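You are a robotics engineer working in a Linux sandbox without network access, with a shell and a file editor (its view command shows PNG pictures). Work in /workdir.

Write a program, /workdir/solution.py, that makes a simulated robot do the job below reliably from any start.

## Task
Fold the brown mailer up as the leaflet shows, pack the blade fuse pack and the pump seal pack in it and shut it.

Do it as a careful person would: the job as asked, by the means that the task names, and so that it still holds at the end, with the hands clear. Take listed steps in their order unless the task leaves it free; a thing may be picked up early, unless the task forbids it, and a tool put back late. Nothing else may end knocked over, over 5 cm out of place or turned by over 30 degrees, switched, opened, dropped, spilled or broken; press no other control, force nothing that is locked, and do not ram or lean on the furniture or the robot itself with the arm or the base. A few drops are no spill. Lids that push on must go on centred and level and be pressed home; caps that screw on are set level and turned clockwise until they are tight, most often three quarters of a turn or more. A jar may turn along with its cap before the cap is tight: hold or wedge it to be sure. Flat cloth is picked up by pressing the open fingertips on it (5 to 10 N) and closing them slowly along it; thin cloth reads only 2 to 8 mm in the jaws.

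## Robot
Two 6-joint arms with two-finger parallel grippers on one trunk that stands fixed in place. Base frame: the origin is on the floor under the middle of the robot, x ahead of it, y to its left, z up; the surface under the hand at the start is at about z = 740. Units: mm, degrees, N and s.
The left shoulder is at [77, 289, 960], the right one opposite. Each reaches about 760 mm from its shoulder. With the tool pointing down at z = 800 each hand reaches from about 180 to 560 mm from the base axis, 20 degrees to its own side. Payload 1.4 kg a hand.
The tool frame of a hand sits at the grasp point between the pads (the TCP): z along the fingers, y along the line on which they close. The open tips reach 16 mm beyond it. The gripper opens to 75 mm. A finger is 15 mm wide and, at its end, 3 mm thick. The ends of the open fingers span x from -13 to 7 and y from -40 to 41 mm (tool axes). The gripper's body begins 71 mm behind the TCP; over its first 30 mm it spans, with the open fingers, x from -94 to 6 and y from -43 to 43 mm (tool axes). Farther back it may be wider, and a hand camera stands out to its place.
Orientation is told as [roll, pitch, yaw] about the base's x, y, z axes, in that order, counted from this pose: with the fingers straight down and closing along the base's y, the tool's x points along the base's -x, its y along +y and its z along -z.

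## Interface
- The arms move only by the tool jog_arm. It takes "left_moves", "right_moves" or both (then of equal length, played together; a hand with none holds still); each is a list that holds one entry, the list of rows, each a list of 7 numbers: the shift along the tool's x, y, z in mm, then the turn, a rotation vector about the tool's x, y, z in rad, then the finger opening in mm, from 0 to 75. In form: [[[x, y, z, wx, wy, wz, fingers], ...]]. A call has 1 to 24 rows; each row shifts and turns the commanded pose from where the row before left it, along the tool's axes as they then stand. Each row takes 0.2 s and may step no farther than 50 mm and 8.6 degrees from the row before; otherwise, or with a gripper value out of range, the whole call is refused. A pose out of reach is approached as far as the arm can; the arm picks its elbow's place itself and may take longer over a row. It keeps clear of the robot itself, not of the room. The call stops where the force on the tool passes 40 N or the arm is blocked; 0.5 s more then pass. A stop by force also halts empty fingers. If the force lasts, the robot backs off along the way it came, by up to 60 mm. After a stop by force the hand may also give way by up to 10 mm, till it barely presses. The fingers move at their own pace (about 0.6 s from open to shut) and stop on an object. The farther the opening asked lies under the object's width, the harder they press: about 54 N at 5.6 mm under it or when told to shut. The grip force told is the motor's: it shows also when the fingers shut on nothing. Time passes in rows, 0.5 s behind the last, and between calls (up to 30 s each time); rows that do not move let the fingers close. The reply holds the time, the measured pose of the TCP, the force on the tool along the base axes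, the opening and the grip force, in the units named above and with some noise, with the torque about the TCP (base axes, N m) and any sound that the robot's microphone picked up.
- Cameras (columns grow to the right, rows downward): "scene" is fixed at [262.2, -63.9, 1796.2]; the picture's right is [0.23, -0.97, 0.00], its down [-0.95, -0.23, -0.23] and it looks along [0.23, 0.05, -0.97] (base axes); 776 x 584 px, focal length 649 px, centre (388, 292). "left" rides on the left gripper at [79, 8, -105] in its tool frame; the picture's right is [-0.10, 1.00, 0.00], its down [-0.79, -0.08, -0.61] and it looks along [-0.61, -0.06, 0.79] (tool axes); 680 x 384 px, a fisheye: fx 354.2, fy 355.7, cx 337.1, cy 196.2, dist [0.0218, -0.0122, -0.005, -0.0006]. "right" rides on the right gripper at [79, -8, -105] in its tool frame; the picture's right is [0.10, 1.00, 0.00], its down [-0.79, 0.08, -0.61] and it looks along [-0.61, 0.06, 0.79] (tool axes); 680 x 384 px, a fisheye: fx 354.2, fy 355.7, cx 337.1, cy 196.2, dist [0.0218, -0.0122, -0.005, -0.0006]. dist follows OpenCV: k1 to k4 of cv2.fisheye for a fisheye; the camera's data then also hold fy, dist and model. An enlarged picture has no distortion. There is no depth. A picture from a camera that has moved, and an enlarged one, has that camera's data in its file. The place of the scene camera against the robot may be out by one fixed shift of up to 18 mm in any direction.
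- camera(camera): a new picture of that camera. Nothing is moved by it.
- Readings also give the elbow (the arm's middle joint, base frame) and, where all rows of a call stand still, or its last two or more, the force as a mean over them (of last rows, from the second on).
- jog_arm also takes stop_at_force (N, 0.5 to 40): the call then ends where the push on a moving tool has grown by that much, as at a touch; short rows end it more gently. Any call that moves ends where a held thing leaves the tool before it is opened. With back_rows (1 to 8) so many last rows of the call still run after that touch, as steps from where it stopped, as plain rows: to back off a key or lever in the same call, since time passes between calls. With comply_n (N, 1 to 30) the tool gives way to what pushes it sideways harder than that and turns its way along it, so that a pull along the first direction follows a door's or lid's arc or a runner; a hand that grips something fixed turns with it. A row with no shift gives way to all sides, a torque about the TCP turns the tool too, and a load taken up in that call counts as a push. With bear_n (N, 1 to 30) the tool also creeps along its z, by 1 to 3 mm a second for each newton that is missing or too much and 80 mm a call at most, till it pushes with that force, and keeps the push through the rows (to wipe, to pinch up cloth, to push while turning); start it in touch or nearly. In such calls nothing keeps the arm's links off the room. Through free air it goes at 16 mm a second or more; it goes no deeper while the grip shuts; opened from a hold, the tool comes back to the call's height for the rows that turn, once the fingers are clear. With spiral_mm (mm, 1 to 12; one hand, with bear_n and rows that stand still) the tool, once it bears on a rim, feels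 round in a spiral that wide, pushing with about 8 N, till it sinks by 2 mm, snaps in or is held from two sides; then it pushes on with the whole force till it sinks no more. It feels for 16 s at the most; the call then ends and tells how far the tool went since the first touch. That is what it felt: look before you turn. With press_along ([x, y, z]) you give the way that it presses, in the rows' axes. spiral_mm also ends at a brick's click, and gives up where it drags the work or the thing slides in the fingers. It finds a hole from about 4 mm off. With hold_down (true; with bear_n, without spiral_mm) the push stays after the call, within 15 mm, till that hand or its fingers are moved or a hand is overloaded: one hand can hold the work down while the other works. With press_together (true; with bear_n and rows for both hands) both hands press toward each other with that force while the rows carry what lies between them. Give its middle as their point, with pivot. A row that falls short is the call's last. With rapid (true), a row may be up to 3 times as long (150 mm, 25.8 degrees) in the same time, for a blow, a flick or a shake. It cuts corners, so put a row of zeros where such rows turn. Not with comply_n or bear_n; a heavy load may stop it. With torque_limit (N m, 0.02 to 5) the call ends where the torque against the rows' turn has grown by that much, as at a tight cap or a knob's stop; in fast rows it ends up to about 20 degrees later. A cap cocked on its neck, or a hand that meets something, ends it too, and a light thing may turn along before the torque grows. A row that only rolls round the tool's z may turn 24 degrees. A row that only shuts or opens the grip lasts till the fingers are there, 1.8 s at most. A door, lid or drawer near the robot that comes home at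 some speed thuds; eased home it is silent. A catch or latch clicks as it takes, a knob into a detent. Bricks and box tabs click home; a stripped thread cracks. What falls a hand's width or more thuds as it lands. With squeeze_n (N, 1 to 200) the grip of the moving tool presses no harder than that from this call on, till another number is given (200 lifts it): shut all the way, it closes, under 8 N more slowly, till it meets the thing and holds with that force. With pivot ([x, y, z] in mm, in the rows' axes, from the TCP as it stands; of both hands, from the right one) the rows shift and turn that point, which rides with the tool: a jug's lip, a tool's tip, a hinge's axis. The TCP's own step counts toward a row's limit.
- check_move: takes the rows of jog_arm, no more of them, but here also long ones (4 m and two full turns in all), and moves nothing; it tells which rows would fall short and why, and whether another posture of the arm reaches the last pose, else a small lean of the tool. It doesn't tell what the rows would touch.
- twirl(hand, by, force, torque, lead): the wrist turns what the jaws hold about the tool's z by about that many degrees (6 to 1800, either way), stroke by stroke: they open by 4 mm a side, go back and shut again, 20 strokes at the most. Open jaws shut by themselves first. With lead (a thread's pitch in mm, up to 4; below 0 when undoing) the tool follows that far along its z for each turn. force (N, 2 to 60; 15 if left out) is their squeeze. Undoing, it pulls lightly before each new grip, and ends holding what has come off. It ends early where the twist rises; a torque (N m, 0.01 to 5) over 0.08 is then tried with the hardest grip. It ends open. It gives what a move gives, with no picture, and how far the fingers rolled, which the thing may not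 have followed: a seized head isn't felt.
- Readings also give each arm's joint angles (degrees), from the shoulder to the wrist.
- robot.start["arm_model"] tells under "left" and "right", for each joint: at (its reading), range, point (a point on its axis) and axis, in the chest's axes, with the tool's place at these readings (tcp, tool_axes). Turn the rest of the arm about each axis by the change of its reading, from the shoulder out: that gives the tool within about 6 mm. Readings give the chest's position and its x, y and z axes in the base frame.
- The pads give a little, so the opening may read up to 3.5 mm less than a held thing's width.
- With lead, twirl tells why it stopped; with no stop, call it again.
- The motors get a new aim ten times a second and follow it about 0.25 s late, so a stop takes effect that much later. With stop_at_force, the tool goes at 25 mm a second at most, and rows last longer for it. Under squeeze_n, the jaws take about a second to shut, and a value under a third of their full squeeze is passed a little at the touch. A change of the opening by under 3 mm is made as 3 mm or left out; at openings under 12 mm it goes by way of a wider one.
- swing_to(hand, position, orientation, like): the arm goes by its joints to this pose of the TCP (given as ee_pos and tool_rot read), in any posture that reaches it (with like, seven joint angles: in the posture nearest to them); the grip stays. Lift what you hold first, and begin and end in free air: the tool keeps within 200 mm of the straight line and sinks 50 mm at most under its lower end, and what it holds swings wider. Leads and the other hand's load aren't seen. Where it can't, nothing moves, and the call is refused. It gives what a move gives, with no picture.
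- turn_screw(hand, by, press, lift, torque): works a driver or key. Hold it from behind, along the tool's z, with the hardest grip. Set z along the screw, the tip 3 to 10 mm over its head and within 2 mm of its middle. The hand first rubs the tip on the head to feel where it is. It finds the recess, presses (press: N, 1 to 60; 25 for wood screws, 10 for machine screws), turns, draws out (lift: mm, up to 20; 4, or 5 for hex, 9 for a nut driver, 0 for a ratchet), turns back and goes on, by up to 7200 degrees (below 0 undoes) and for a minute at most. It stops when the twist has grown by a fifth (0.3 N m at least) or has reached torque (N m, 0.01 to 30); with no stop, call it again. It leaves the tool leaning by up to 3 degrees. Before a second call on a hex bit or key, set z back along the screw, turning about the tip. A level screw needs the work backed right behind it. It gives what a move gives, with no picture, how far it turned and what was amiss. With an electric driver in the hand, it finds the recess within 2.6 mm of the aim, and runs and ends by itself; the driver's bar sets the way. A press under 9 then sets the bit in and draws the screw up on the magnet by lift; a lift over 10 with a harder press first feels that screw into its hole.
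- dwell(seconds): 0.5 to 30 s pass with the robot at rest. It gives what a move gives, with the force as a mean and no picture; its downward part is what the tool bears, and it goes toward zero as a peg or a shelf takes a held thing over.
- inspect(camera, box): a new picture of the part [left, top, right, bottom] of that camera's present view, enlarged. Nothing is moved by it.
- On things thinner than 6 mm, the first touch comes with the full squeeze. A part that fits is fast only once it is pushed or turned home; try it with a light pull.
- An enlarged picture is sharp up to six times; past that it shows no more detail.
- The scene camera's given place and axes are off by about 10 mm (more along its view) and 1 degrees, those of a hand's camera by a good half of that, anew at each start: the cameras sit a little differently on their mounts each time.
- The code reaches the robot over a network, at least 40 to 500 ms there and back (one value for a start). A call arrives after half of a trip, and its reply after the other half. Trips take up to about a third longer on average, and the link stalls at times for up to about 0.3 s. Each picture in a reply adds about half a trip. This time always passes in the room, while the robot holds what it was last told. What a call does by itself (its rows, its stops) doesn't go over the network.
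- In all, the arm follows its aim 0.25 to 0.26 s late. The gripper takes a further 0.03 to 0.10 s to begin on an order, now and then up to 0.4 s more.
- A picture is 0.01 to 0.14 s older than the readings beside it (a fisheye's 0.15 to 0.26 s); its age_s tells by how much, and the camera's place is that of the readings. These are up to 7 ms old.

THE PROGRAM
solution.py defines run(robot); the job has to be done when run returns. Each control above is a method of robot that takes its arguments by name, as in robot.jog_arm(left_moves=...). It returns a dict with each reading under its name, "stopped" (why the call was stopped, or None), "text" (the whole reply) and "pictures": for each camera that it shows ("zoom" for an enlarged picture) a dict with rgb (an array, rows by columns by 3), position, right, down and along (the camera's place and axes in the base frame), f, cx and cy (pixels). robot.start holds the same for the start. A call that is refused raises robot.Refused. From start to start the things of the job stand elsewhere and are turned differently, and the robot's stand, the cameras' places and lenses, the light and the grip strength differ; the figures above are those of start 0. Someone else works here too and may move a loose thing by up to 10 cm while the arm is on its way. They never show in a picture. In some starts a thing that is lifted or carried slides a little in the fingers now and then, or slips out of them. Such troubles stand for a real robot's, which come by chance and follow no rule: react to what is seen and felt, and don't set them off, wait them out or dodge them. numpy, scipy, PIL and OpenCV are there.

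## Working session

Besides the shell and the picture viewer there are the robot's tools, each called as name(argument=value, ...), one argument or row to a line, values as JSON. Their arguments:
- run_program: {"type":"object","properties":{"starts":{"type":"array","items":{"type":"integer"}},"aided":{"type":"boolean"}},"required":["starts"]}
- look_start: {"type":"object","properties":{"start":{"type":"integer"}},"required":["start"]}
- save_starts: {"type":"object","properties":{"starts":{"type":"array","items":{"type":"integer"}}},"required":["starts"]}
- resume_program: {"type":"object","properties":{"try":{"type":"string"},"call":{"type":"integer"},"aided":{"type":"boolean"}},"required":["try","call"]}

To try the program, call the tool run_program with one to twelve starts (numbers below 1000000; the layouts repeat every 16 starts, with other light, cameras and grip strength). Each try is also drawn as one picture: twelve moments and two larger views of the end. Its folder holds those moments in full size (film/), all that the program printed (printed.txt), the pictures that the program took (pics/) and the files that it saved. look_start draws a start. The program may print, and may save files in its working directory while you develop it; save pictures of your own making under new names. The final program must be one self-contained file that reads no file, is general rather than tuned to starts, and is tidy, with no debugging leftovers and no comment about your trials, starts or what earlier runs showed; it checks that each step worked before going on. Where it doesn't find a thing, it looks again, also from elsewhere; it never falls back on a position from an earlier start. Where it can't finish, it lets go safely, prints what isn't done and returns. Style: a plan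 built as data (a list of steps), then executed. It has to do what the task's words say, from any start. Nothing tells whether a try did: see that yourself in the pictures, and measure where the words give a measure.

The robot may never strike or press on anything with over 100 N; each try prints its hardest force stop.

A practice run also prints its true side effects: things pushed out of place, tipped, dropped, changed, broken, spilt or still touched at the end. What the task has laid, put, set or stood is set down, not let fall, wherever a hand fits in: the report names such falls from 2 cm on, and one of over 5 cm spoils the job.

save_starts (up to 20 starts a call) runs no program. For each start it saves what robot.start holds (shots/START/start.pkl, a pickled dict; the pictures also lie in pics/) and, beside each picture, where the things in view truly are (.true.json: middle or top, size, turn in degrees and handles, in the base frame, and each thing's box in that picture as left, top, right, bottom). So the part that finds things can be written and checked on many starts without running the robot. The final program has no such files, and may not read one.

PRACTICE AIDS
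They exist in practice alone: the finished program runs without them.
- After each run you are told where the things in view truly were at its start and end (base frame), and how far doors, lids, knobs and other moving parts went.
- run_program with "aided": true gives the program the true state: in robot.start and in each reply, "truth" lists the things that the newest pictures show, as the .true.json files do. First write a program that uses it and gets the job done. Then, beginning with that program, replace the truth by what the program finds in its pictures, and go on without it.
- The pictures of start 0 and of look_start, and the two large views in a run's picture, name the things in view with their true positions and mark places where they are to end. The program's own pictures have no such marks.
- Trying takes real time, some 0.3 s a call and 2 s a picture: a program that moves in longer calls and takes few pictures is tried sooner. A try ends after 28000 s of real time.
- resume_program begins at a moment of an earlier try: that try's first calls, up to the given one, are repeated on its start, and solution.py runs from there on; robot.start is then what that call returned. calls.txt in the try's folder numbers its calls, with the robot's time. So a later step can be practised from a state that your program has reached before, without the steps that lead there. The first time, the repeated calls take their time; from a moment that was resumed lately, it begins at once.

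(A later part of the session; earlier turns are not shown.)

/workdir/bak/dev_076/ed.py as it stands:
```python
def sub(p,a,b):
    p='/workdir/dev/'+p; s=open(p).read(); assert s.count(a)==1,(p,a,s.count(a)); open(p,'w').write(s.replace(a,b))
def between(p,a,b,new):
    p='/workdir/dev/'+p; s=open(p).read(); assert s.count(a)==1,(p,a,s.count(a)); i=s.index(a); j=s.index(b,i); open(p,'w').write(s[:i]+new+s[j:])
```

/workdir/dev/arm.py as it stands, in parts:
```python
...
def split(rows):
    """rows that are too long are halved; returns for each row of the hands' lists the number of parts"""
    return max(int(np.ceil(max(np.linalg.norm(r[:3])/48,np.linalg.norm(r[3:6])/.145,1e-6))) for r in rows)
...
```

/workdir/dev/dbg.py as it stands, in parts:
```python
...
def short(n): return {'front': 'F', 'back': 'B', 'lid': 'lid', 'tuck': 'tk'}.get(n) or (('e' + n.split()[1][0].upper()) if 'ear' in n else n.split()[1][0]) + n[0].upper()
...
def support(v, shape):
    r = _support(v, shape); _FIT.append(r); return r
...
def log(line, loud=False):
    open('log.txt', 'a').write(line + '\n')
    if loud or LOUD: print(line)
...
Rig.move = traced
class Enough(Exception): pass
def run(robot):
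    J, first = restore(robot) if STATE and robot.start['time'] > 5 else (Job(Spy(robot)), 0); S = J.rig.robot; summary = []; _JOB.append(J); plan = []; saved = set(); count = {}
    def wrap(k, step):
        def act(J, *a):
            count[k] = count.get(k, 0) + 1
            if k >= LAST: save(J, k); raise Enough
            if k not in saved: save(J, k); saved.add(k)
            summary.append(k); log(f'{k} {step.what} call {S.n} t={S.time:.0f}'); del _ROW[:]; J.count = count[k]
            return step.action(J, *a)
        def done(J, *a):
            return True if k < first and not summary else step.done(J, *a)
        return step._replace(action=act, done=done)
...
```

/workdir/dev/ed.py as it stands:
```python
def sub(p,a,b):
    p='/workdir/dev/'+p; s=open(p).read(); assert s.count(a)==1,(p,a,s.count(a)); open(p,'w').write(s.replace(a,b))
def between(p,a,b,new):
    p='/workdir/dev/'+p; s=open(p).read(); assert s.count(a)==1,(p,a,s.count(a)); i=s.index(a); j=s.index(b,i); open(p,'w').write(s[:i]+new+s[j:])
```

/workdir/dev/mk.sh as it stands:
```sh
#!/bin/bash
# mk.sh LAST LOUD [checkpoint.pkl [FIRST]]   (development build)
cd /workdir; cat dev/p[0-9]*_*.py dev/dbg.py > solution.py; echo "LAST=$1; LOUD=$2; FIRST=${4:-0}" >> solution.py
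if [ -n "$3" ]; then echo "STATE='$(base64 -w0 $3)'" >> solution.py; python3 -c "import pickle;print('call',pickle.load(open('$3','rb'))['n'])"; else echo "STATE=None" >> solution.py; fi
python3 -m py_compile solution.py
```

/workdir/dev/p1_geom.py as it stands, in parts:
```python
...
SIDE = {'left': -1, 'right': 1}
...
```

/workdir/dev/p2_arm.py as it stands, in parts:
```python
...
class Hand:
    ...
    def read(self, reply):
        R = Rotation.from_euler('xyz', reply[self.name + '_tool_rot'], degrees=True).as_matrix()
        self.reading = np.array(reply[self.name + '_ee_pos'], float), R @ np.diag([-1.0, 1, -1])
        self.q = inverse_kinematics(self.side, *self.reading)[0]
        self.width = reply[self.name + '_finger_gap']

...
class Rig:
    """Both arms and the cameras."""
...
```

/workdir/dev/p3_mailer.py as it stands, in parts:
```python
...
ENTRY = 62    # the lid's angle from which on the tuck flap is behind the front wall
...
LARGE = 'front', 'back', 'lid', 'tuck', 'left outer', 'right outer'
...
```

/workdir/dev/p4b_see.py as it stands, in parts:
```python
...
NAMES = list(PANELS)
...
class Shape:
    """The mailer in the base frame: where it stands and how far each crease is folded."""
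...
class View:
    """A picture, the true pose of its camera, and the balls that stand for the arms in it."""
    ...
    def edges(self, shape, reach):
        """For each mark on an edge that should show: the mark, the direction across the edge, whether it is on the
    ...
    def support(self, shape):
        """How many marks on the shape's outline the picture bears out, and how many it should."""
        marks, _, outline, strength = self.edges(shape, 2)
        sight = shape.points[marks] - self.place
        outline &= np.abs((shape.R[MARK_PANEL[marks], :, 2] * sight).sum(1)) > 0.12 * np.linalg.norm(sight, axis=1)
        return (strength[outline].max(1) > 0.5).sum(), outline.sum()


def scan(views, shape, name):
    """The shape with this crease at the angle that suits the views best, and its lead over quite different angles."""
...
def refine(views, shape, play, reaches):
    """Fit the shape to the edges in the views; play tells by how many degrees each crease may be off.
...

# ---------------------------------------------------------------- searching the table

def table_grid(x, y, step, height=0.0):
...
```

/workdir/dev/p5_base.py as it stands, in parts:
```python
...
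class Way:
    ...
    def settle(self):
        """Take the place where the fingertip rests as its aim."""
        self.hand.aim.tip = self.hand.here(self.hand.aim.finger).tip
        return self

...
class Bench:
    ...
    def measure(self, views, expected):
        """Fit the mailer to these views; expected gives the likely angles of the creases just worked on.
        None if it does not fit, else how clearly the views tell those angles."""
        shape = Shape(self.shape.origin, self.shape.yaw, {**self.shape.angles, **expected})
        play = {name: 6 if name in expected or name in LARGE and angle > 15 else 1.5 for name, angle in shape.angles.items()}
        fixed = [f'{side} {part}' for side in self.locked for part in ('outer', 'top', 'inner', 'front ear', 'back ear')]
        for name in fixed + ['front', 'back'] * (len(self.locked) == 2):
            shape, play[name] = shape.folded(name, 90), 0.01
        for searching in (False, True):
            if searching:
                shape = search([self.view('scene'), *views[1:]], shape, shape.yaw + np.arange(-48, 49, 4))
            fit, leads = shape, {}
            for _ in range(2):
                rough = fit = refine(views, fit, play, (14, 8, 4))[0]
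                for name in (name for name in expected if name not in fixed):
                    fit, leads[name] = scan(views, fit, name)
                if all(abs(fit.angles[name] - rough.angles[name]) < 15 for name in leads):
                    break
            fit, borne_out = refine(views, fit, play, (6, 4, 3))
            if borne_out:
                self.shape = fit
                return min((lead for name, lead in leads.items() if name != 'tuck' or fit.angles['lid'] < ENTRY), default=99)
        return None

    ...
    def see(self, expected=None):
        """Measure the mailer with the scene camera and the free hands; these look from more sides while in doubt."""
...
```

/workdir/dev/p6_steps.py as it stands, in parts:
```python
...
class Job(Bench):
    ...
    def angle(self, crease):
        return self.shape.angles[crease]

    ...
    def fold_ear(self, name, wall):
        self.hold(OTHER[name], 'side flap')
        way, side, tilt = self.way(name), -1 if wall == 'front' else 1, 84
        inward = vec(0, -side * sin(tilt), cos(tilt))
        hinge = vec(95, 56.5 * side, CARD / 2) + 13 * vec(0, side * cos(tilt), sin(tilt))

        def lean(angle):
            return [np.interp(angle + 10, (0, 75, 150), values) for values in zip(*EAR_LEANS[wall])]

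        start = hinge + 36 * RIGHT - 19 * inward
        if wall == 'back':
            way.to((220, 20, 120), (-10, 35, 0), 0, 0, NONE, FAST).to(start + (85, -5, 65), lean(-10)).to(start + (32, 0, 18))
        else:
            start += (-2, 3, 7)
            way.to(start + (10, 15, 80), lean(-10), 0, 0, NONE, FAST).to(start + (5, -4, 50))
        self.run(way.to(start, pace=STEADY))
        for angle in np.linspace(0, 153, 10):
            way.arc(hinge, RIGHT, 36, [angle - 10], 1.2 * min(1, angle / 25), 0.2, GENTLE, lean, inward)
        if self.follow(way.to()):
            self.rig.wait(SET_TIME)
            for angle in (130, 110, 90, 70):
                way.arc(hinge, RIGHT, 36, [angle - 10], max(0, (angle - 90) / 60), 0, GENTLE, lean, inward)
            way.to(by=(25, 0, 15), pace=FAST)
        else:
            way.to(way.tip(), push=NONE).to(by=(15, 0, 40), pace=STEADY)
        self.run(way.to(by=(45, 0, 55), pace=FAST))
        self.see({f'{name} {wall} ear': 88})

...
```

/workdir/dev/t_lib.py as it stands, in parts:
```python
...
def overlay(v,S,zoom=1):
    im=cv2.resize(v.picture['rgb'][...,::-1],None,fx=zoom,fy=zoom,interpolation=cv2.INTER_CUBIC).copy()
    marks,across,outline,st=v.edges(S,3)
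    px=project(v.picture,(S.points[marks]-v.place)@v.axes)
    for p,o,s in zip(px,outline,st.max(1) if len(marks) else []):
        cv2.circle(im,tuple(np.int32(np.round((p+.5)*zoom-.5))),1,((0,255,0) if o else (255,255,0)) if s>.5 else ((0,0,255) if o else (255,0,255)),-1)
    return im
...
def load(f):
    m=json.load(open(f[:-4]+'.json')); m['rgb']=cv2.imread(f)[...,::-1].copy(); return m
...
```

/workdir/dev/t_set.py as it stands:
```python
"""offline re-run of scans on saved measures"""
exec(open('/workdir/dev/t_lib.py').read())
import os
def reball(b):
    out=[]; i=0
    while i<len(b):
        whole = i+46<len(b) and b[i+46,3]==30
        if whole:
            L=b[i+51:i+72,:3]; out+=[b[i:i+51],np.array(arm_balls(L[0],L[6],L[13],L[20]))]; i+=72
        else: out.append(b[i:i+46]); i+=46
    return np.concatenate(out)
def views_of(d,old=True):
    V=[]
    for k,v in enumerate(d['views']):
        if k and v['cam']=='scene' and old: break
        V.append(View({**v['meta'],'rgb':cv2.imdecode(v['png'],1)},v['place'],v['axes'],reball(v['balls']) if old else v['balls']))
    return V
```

View /tmp/m.png

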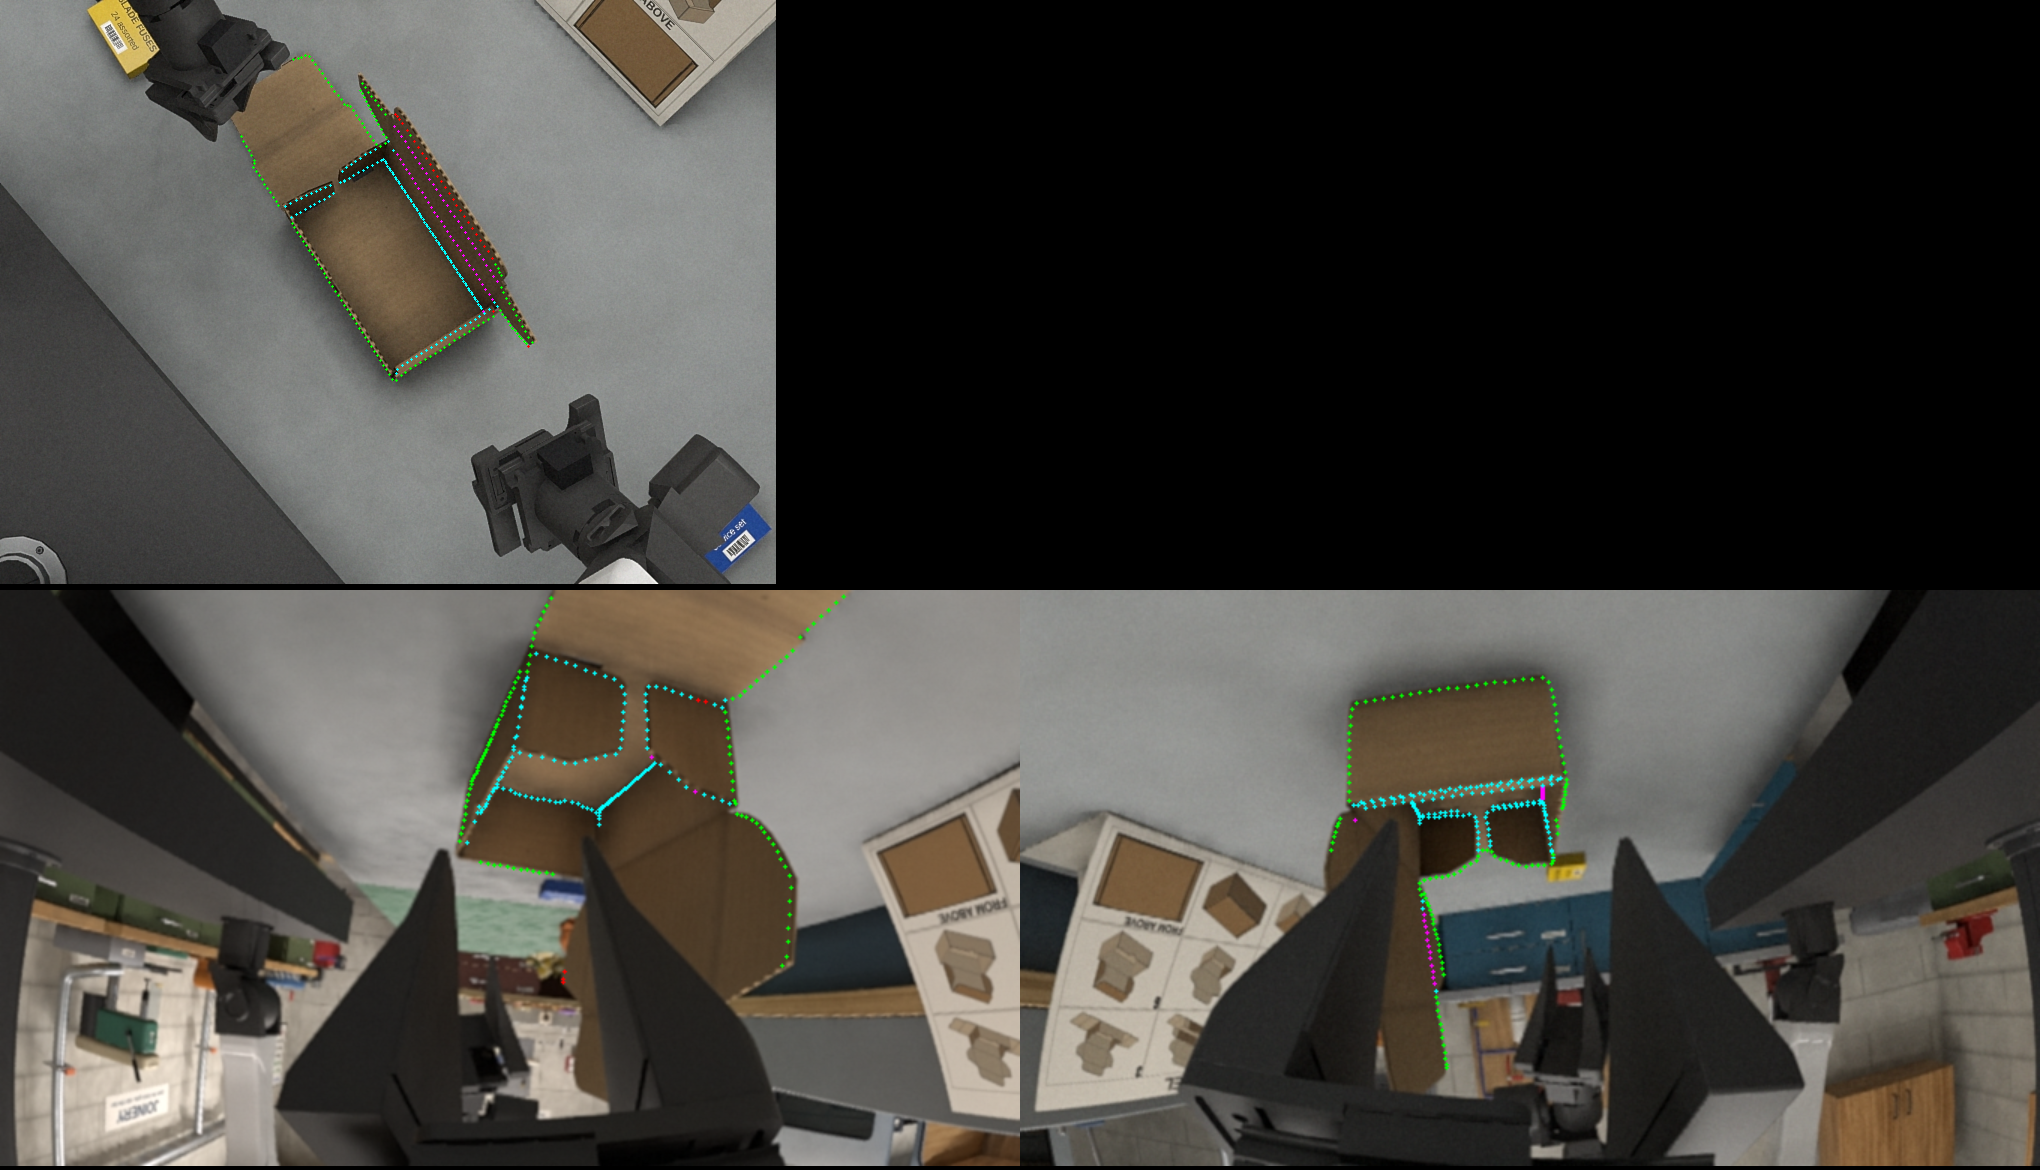

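```bash
cd /workdir && export OMP_NUM_THREADS=1 && python3 - <<'E'
exec(open('dev/ed.py').read())
between('p5_base.py',"            fit, leads = shape, {}\n","            fit, borne_out = refine","""            fit, leads = shape, {}
            for _ in range(2):
                rough = fit = settle(views, fit, play)
                for name in (name for name in expected if name not in fixed):
                    fit, leads[name] = scan(views, fit, name)
                if all(abs(fit.angles[name] - rough.angles[name]) < 15 for name in leads):
                    break
""")
sub('p4b_see.py',"""# ---------------------------------------------------------------- searching the table
""","""def settle(views, shape, play):
    \"\"\"Fit the shape roughly, and anew from where that puts it for as long as it moves.\"\"\"
    for _ in range(4):
        fit = refine(views, shape, play, (14, 8, 4))[0]
        if np.linalg.norm(fit.origin - shape.origin) + 2 * abs(fit.yaw - shape.yaw) < 6:
            break
        shape = Shape(fit.origin, fit.yaw, shape.angles)
    return fit


# ---------------------------------------------------------------- searching the table
""")
E
cat > dev/t_reg.py <<'E'
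"""regression of measure() over saved measures: t_reg.py run..."""
exec(open('/workdir/dev/t_set.py').read())
exec(open('/workdir/dev/p5_base.py').read())
class B(Bench):
    def __init__(s): pass
    def view(s,*a): return s.V[0]
n=bad=0
for run in sys.argv[1:]:
    for f in sorted(glob.glob(f'/workdir/runs/{run}/see_*.pkl')):
        d=pickle.load(open(f,'rb'))
        J=B(); J.V=views_of(d,old='lead' not in d); J.shape=Shape(*d['before'])
        J.locked=d.get('locked',{s for s in SIDE if abs(d['after'][2][s+' inner']-90)<.2 and abs(d['after'][2][s+' top']-90)<.2})
        t=time.time(); lead=J.measure(J.V,d['expected']); m=d['T']['brown mailer']; s=J.shape; n+=1
        err=[(short(k),round(s.angles[k]),round(d['ang'][k])) for k in NAMES[1:] if k in d['ang'] and k in d['seen'] and abs(s.angles[k]-d['ang'][k])>(7 if k in d['expected'] else 12)]
        dp=np.r_[s.origin[:2]-m['centre'][:2],s.yaw-m['yaw']]
        if lead is None or err or np.abs(dp).max()>6 or lead<5:
            bad+=1; print(run,f[-8:-4],len(J.V),'L',lead and round(lead,1),[short(k) for k in d['expected']],err,dp.round(),flush=True)
print(n,bad)
E
(python3 dev/t_reg.py 076_start1 076_start11 076_start6 076_start9 > /tmp/r1.txt & python3 dev/t_reg.py 076_start3 076_start13 076_start7 076_start8 > /tmp/r2.txt; wait); cat /tmp/r1.txt /tmp/r2.txt
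```

```text
076_start1 0078 3 L 99 [] [] [-3.  6.  1.]
076_start1 0120 3 L 99 [] [] [-3.  6.  1.]
076_start1 0125 2 L 99 [] [] [-3.  6.  1.]
076_start1 0537 2 L 4.3 ['wR'] [] [-3.  5.  0.]
076_start1 0612 3 L 201.4 ['lid', 'tk'] [] [-4.  6.  1.]
076_start11 0042 3 L 99 [] [] [-10.   9.   2.]
076_start11 0074 3 L 99 [] [] [-9. 11.  2.]
076_start11 0084 3 L 99 [] [] [-9. 11.  2.]
076_start11 0126 3 L 99 [] [] [-9. 10.  2.]
076_start11 0131 2 L 99 [] [] [-9. 11.  2.]
076_start11 0166 3 L 179.0 ['B', 'F'] [] [-9. 11.  2.]
076_start11 0170 2 L 99 [] [] [-9. 11.  2.]
076_start11 0177 2 L 306.9 ['B'] [] [-9. 11.  1.]
076_start11 0184 2 L 55.6 ['F'] [] [-9. 11.  1.]
076_start11 0201 2 L 7.9 ['eBR'] [] [-10.  10.   1.]
076_start11 0218 2 L 6.0 ['eFR'] [] [-9. 10.  1.]
076_start11 0228 2 L 301.4 ['B'] [] [-10.  11.   1.]
076_start11 0236 2 L 66.6 ['F'] [] [-10.  11.   1.]
076_start11 0241 3 L 99 [] [] [-10.  10.   1.]
076_start11 0245 2 L 99 [] [] [-10.  10.   2.]
076_start11 0262 2 L 25.9 ['eBL'] [] [-10.  10.   1.]
076_start11 0279 2 L 13.0 ['eFL'] [] [-9. 10.  1.]
076_start11 0288 2 L 297.3 ['B'] [] [-10.  10.   1.]
076_start11 0296 2 L 68.6 ['F'] [] [-11.  10.   1.]
076_start11 0301 3 L 99 [] [] [-10.  10.   1.]
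076_start11 0306 2 L 99 [] [] [-9. 10.  2.]
076_start11 0326 2 L 21.7 ['oR'] [] [-10.  11.   2.]
076_start11 0362 3 L -0.2 ['oR', 'tR', 'iR'] [('eBL', 100, 87)] [-10.  10.   2.]
076_start11 0369 3 L 99 ['oR'] [('eBL', 101, 87)] [-10.  10.   2.]
076_start11 0376 2 L 99 [] [] [-10.   9.   1.]
076_start11 0396 2 L 34.5 ['oL'] [] [-10.   9.   2.]
076_start11 0427 3 L 1.7 ['oL', 'tL', 'iL'] [('iL', 107, 99)] [-8. 10.  1.]
076_start11 0434 3 L 99 ['oL'] [] [-9. 11.  1.]
076_start11 0461 3 L 99 [] [] [-9. 10.  1.]
076_start11 0487 3 L 99 [] [] [-9. 10.  1.]
076_start11 0495 2 L 99 [] [] [-9. 11.  2.]
076_start11 0505 2 L 23.8 ['wL'] [] [-9. 10.  1.]
076_start11 0519 2 L 14.4 ['wL'] [] [-9. 10.  1.]
076_start11 0526 3 L 99 [] [] [-9. 10.  1.]
076_start11 0531 2 L 99 [] [] [-8.  9.  2.]
076_start11 0541 2 L 16.1 ['wR'] [] [-8.  9.  2.]
076_start11 0555 2 L 5.3 ['wR'] [('wR', 104, 93)] [-8.  8.  2.]
076_start11 0570 2 L 15.1 ['tk'] [('tk', 81, 73), ('wR', 109, 93)] [-9.  8.  1.]
076_start11 0577 3 L 99 [] [('wR', 106, 93)] [-8. 10.  2.]
076_start11 0588 3 L 61.1 ['lid', 'tk'] [] [-10.   9.   1.]
076_start11 0597 2 L 20.9 ['lid', 'tk'] [] [-10.  11.   2.]
076_start11 0612 3 L 201.6 ['lid', 'tk'] [] [-10.  11.   1.]
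076_start6 0204 2 L None ['eBR'] [('eBR', -2, 94)] [ 4.  1. -0.]
076_start6 0255 2 L None [] [] [ 3. -6. -0.]
076_start6 0259 2 L None [] [('B', 110, 82)] [ 3. -6. -0.]
076_start6 0263 2 L 99 [] [('B', 109, 82)] [ 3. -4.  0.]
076_start9 0040 3 L 99 [] [] [ 2. 16.  1.]
076_start9 0089 3 L 99 [] [] [ 4. 11.  2.]
076_start9 0103 3 L 99 [] [] [ 3. 10.  2.]
076_start9 0115 3 L 99 [] [] [ 4. 11.  1.]
076_start9 0125 3 L 99 [] [] [ 4. 12.  1.]
076_start9 0135 3 L 99 [] [] [ 4. 12.  2.]
076_start9 0178 3 L 99 [] [] [ 1. 11.  2.]
076_start9 0183 2 L 99 [] [] [ 4. 11.  2.]
076_start9 0218 3 L 184.2 ['B', 'F'] [] [ 3. 11.  2.]
076_start9 0222 2 L 99 [] [] [ 4. 10.  2.]
076_start9 0229 2 L 311.1 ['B'] [] [ 4. 10.  2.]
076_start9 0236 2 L 134.5 ['F'] [] [ 4. 10.  2.]
076_start9 0254 2 L None ['eBR'] [('eBR', 0, 89)] [ 4. 10.  2.]
076_start9 0271 2 L 4.6 ['eFR'] [] [ 4. 10.  2.]
076_start9 0280 2 L 221.2 ['B'] [] [ 4. 10.  2.]
076_start9 0288 2 L 126.4 ['F'] [] [ 4. 10.  2.]
076_start9 0293 3 L 99 [] [] [ 3. 10.  2.]
076_start9 0297 2 L 99 [] [] [3. 9. 1.]
076_start9 0314 2 L 25.8 ['eBL'] [] [3. 9. 1.]
076_start9 0331 2 L 8.3 ['eFL'] [] [3. 9. 1.]
076_start9 0340 2 L 255.4 ['B'] [('eBR', 102, 89)] [4. 9. 1.]
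076_start9 0348 2 L 109.2 ['F'] [('eBR', 102, 89)] [3. 9. 1.]
076_start9 0353 3 L 99 [] [('eFR', 106, 94), ('eBR', 103, 89)] [3. 9. 2.]
076_start9 0358 2 L 99 [] [] [4. 9. 2.]
076_start9 0378 2 L 7.4 ['oR'] [] [ 3. 10.  1.]
076_start9 0414 3 L 13.0 ['oR', 'tR', 'iR'] [('tR', 78, 69), ('iR', 102, 109)] [ 3. 11.  2.]
076_start9 0423 3 L 83.5 ['oR'] [('tR', 78, 44), ('iR', 102, 66)] [ 2. 12.  2.]
076_start9 0430 3 L 116.0 ['oR'] [('tR', 59, 45), ('iR', 94, 66)] [ 3. 10.  2.]
076_start9 0437 3 L 116.7 ['oR'] [('iR', 98, 66)] [ 3. 11.  2.]
132 80
076_start3 0317 2 L 10.4 ['oR'] [('eBL', 100, 86)] [-1.  1. -0.]
076_start3 0353 3 L 23.1 ['oR', 'tR', 'iR'] [('eBL', 101, 86)] [-1. -2. -0.]
076_start3 0360 3 L 99 ['oR'] [('eBL', 101, 86)] [-2. -1.  0.]
076_start3 0407 2 L -0.7 ['oL'] [] [-2.  0. -1.]
076_start13 0363 3 L 11.7 ['oR', 'tR', 'iR'] [('eBL', 98, 86)] [-4. -4. -1.]
076_start13 0549 2 L 0.9 ['wR'] [] [-4. -3. -0.]
076_start13 0593 2 L 12.9 ['tk'] [('wL', 109, 94)] [-4. -4. -1.]
076_start13 0600 3 L 99 [] [('wL', 109, 94)] [-5. -4. -1.]
076_start13 0611 3 L 35.3 ['lid', 'tk'] [('wL', 107, 94)] [-7. -4. -1.]
076_start13 0620 2 L 11.5 ['lid', 'tk'] [] [-7. -3. -2.]
076_start7 0040 3 L 99 [] [] [ 8. -7. -1.]
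076_start7 0056 3 L 99 [] [] [ 9. -5. -2.]
076_start7 0066 3 L 99 [] [] [10. -7. -1.]
076_start7 0108 3 L 99 [] [] [ 7. -6. -1.]
076_start7 0113 2 L 99 [] [] [ 9. -6. -1.]
076_start7 0148 3 L 163.7 ['B', 'F'] [] [ 8. -6. -1.]
076_start7 0152 2 L 99 [] [] [ 8. -6. -2.]
076_start7 0159 2 L 293.3 ['B'] [] [ 8. -6. -2.]
076_start7 0166 2 L 135.6 ['F'] [] [ 8. -5. -2.]
076_start7 0185 2 L None ['eBR'] [] [ 8. -5. -2.]
076_start7 0203 2 L 54.1 ['eBR'] [] [ 8. -6. -2.]
076_start7 0221 2 L 57.3 ['eBR'] [] [ 8. -7. -2.]
076_start8 0074 3 L 99 [] [] [-7.  3.  1.]
076_start8 0136 3 L 99 [] [] [-7.  2.  0.]
076_start8 0194 2 L 102.3 ['F'] [] [-6.  3.  0.]
076_start8 0386 3 L 7.7 ['oR', 'tR', 'iR'] [('eBL', 103, 89)] [-4.  0.  0.]
076_start8 0393 3 L 99 ['oR'] [] [-6.  2. -0.]
076_start8 0457 3 L 99 ['oL'] [] [-6.  2. -0.]
076_start8 0484 3 L 99 [] [] [-7.  1. -0.]
076_start8 0512 3 L 99 [] [] [-7.  1. -0.]
076_start8 0545 2 L None ['wL'] [('wL', 57, 95)] [-5.  2.  0.]
076_start8 0571 2 L 99 [] [] [-6. -2. -1.]
076_start8 0575 2 L None [] [] [-5.  1. -1.]
126 33
```

```bash
cd /workdir && export OMP_NUM_THREADS=1 && cat > /tmp/e4.py <<'E'
exec(open('/workdir/dev/t_set.py').read())
exec(open('/workdir/dev/p5_base.py').read())
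class B(Bench):
    def __init__(s): pass
    def view(s,*a): return s.V[0]
_r=refine; LASTF=[]
def refine(views,*a):
    r=_r(views,*a)
    if a[-1]==(6,4,3): LASTF.append(r[0]); print('  ',r[1],[v.support(r[0]) for v in views],{short(k):round(v) for k,v in r[0].angles.items() if abs(v)>3})
    return r
rows=[]
for f in sys.argv[1:]:
    d=pickle.load(open(f'/workdir/runs/{f}.pkl','rb')); print(f,{short(k):round(v) for k,v in d['ang'].items() if abs(v)>3}); del LASTF[:]
    J=B(); J.V=views_of(d,old='lead' not in d); J.shape=Shape(*d['before'])
    J.locked=d.get('locked',{s for s in SIDE if abs(d['after'][2][s+' inner']-90)<.2 and abs(d['after'][2][s+' top']-90)<.2})
    print(J.measure(J.V,d['expected']))
    ims=[cv2.resize(overlay(v,LASTF[0]),(600,450) if k==0 else (797,450)) for k,v in enumerate(J.V[:2])]
    rows.append(np.hstack(ims))
cv2.imwrite('/tmp/m.png',np.vstack(rows))
E
python3 /tmp/e4.py 076_start9/see_0254 076_start7/see_0185 076_start8/see_0545 076_start8/see_0575
```

```text
076_start9/see_0254 {'eBR': 89, 'F': 85, 'B': 72, 'lid': 7}
   False [(np.int64(40), np.int64(55)), (np.int64(45), np.int64(99))] {'F': 86, 'B': 84, 'lid': 5, 'eBR': 86, 'wR': 5}
   False [(np.int64(39), np.int64(54)), (np.int64(45), np.int64(99))] {'F': 86, 'B': 84, 'lid': 5, 'eBR': 86, 'wR': 5}
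None
076_start7/see_0185 {'F': 84, 'eBR': -4, 'B': 70, 'lid': 7}
   False [(np.int64(66), np.int64(76)), (np.int64(29), np.int64(81))] {'F': 85, 'B': 82, 'lid': 6, 'oL': -3}
   False [(np.int64(66), np.int64(76)), (np.int64(29), np.int64(80))] {'F': 85, 'B': 82, 'lid': 5, 'oL': -3}
None
076_start8/see_0545 {'oL': 90, 'eFL': 90, 'tL': 93, 'iL': 86, 'eBL': 90, 'F': 89, 'B': 90, 'wL': 95, 'eFR': 90, 'lid': 4, 'oR': 90, 'eBR': 90, 'tR': 94, 'iR': 86}
   False [(np.int64(25), np.int64(79)), (np.int64(80), np.int64(94))] {'F': 90, 'B': 90, 'lid': 4, 'eFL': 90, 'eBL': 90, 'wL': 94, 'oL': 90, 'tL': 90, 'iL': 90, 'eFR': 90, 'eBR': 90, 'oR': 90, 'tR': 90, 'iR': 90}
   False [(np.int64(25), np.int64(79)), (np.int64(80), np.int64(94))] {'F': 90, 'B': 90, 'lid': 4, 'eFL': 90, 'eBL': 90, 'wL': 95, 'oL': 90, 'tL': 90, 'iL': 90, 'eFR': 90, 'eBR': 90, 'oR': 90, 'tR': 90, 'iR': 90}
None
076_start8/see_0575 {'oL': 90, 'eFL': 90, 'tL': 93, 'iL': 86, 'eBL': 90, 'F': 90, 'B': 90, 'wL': 95, 'eFR': 90, 'lid': 4, 'oR': 90, 'eBR': 90, 'tR': 94, 'iR': 86}
   False [(np.int64(27), np.int64(58)), (np.int64(63), np.int64(95))] {'F': 90, 'B': 90, 'lid': 4, 'eFL': 90, 'eBL': 90, 'wL': 95, 'oL': 90, 'tL': 90, 'iL': 90, 'eFR': 90, 'eBR': 90, 'oR': 90, 'tR': 90, 'iR': 90}
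   False [(np.int64(27), np.int64(58)), (np.int64(63), np.int64(95))] {'F': 90, 'B': 90, 'lid': 4, 'eFL': 90, 'eBL': 90, 'wL': 95, 'oL': 90, 'tL': 90, 'iL': 90, 'eFR': 90, 'eBR': 90, 'oR': 90, 'tR': 90, 'iR': 90}
None
```

View /tmp/m.png

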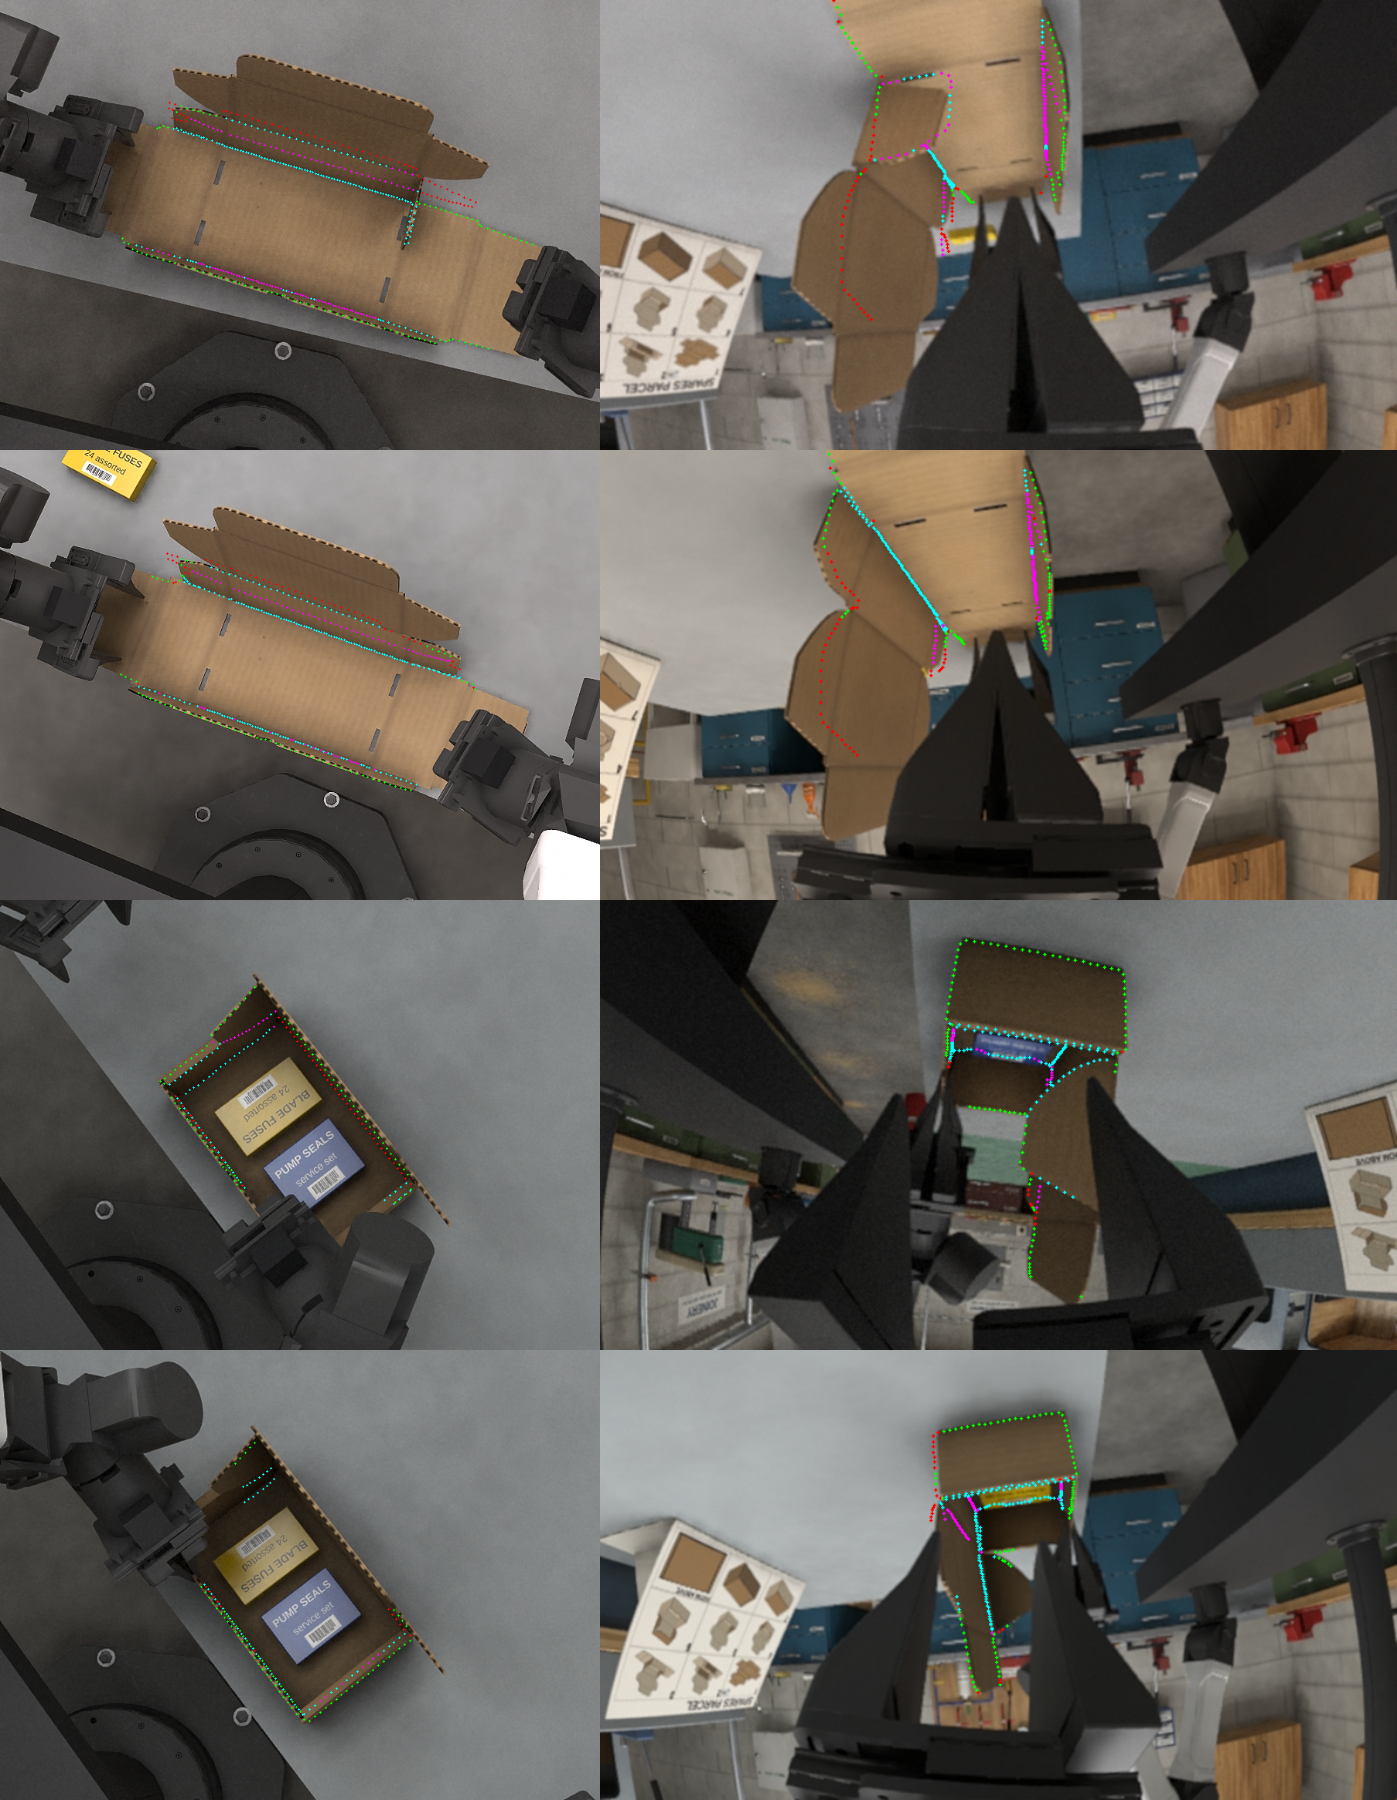

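```bash
cd /workdir && export OMP_NUM_THREADS=1 && python3 - <<'E'
exec(open('dev/ed.py').read())
sub('p5_base.py',"""            fit, leads = shape, {}
""","""            fit, leads = shape, {}
            doubted = [name for name in NAMES if name not in fixed and (name in expected or searching and name in LARGE)]
""")
sub('p5_base.py',"for name in (name for name in expected if name not in fixed):","for name in doubted:")
sub('p5_base.py',"""                return min((lead for name, lead in leads.items() if name != 'tuck' or fit.angles['lid'] < ENTRY), default=99)
""","""                hidden = ('tuck',) * int(fit.angles['lid'] > ENTRY)
                return min((leads[name] for name in expected if name in leads and name not in hidden), default=99)
""")
sub('p6_steps.py',"self.see({f'{name} {wall} ear': 88})","self.see({wall: self.angle(wall), f'{name} {wall} ear': 88})")
sub('p4b_see.py',"marks, _, outline, strength = self.edges(shape, 2)","marks, _, outline, strength = self.edges(shape, 3)")
sub('p4b_see.py',"> 0.12 * np.linalg.norm(sight, axis=1)","> 0.18 * np.linalg.norm(sight, axis=1)")
E
cat > dev/t_reg.py <<'E'
"""regression of measure() over saved measures: t_reg.py run..."""
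exec(open('/workdir/dev/t_set.py').read())
exec(open('/workdir/dev/p5_base.py').read())
class B(Bench):
    def __init__(s): pass
    def view(s,*a): return s.V[0]
_s=View.support; FD=[]
def support(v,s): r=_s(v,s); FD.append(r); return r
View.support=support
n=bad=0; Q=[]
for run in sys.argv[1:]:
    for f in sorted(glob.glob(f'/workdir/runs/{run}/see_*.pkl')):
        d=pickle.load(open(f,'rb'))
        J=B(); J.V=views_of(d,old='lead' not in d); J.shape=Shape(*d['before']); ex=d['expected']
        if 'lead' not in d:
            for k in list(ex):
                if 'ear' in k: ex[k.split()[1]]=d['before'][2][k.split()[1]]
        J.locked=d.get('locked',{s for s in SIDE if abs(d['after'][2][s+' inner']-90)<.2 and abs(d['after'][2][s+' top']-90)<.2})
        t=time.time(); lead=J.measure(J.V,ex); m=d['T']['brown mailer']; s=J.shape; n+=1
        err=[(short(k),round(s.angles[k]),round(d['ang'][k])) for k in NAMES[1:] if k in d['ang'] and k in d['seen'] and abs(s.angles[k]-d['ang'][k])>(7 if k in ex else 16)]
        dp=np.r_[s.origin[:2]-d['after'][0][:2],s.yaw-d['after'][1]]; fd=np.sum(FD[-len(J.V):],0); Q.append(fd[0]/fd[1])
        if lead is None or err or np.abs(dp).max()>4 or lead<5 or Q[-1]<.72:
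            bad+=1; print(run,f[-8:-4],len(J.V),'L',lead and round(lead,1),fd,round(Q[-1],2),[short(k) for k in ex],err,dp.round(),flush=True)
print(n,bad,np.percentile(Q,[5,25,50])*100)
E
(python3 dev/t_reg.py 076_start1 076_start11 076_start6 076_start9 > /tmp/r1.txt & python3 dev/t_reg.py 076_start3 076_start13 076_start7 076_start8 > /tmp/r2.txt; wait); cat /tmp/r1.txt /tmp/r2.txt
```

```text
076_start1 0537 2 L 4.3 [120 131] 0.92 ['wR'] [] [-0.  0.  0.]
076_start11 0362 3 L -0.2 [213 215] 0.99 ['oR', 'tR', 'iR'] [] [-0.  1. -0.]
076_start11 0427 3 L 1.7 [192 207] 0.93 ['oL', 'tL', 'iL'] [('iL', 107, 99)] [-0. -0.  0.]
076_start11 0555 2 L 5.3 [110 133] 0.83 ['wR'] [('wR', 104, 93)] [-0. -0. -0.]
076_start11 0570 2 L 15.1 [129 146] 0.88 ['tk'] [('tk', 81, 73)] [ 0. -0. -0.]
076_start6 0255 2 L None [ 64 221] 0.29 [] [] [0. 0. 0.]
076_start6 0259 2 L None [ 76 228] 0.33 [] [('B', 110, 82)] [0. 0. 0.]
076_start6 0263 2 L 99 [61 94] 0.65 [] [('B', 109, 82)] [0. 2. 0.]
076_start9 0414 3 L 13.0 [224 230] 0.97 ['oR', 'tR', 'iR'] [('tR', 78, 69), ('iR', 102, 109)] [ 0. -0.  0.]
076_start9 0423 3 L 83.5 [244 264] 0.92 ['oR'] [('tR', 78, 44), ('iR', 102, 66)] [0. 1. 0.]
076_start9 0430 3 L 116.0 [290 304] 0.95 ['oR'] [('iR', 94, 66)] [ 0. -0.  0.]
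076_start9 0437 3 L 116.7 [290 303] 0.96 ['oR'] [('iR', 98, 66)] [ 0. -0.  0.]
132 12 [84.  92.5 95.6]
076_start3 0407 2 L -0.7 [161 176] 0.91 ['oL'] [] [ 0. -0. -0.]
076_start13 0549 2 L 0.9 [ 99 102] 0.97 ['wR'] [] [ 0. -0. -0.]
076_start8 0545 2 L 28.7 [111 172] 0.65 ['wL'] [] [-0. -2. -1.]
076_start8 0567 2 L 99 [113 165] 0.68 [] [] [ 1. -3.  1.]
076_start8 0575 2 L 99 [100 145] 0.69 [] [] [ 0. -3.  1.]
126 5 [78.3 91.3 94.7]
```

```bash
cd /workdir && python3 - <<'E'
exec(open('dev/ed.py').read())
sub('dbg.py',"class Enough(Exception): pass\n",'''class Enough(Exception): pass
LAYOUTS = [(402,-40),(437,-188),(451,-157),(467,-24),(360,-90),(414,-7),(321,-76),(473,-67),(468,72),(486,45),(333,-35),(297,18),(423,-52),(287,-42),(311,-129),(413,-31)]
FAULTS = {12: {'clamp right'}, 4: {'clamp left'}, 0: {'clamp right'}}; _FAULT = set()
_grip0 = Rig.grip
def _grip(s, name, opening, squeeze=200):
    r = _grip0(s, name, opening, squeeze)
    if sys._getframe(1).f_code.co_name == 'roll_side' and f'clamp {name}' in _FAULT:
        s.clicks = int(opening == 0)
        if opening: _FAULT.discard(f'clamp {name}'); log('   FAULT clamp skipped', True)
    return r
if not globals().get('FAKE'): Rig.grip = _grip
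''')
sub('dbg.py',"    def wrap(k, step):\n","""    if not first and 'brown mailer' in S.T: _FAULT.update(FAULTS.get(int(np.argmin(np.linalg.norm(np.array(LAYOUTS) - S.T['brown mailer']['centre'][:2], axis=1))), ()))
    def wrap(k, step):
""")
E
dev/mk.sh 99 0 && OMP_NUM_THREADS=1 python3 dev/fake.py 3 | grep -v 'body vs' ; mkdir -p bak/dev_077 && cp dev/*.py bak/dev_077/
```

```text
  !! fold_front_wall:1383 right motor vs tuck 8 wp8
  !! fold_tuck:1593 right ik -9  wp2 q=[ 26.3  49.4  30.   96.6  67.3 -61.6]
steps 0 3 3 4 6 7 8 10 12 14 16 18 19 20 21 22 23 24 25 26 27 28 29 30 31 32 DONE t=889
```

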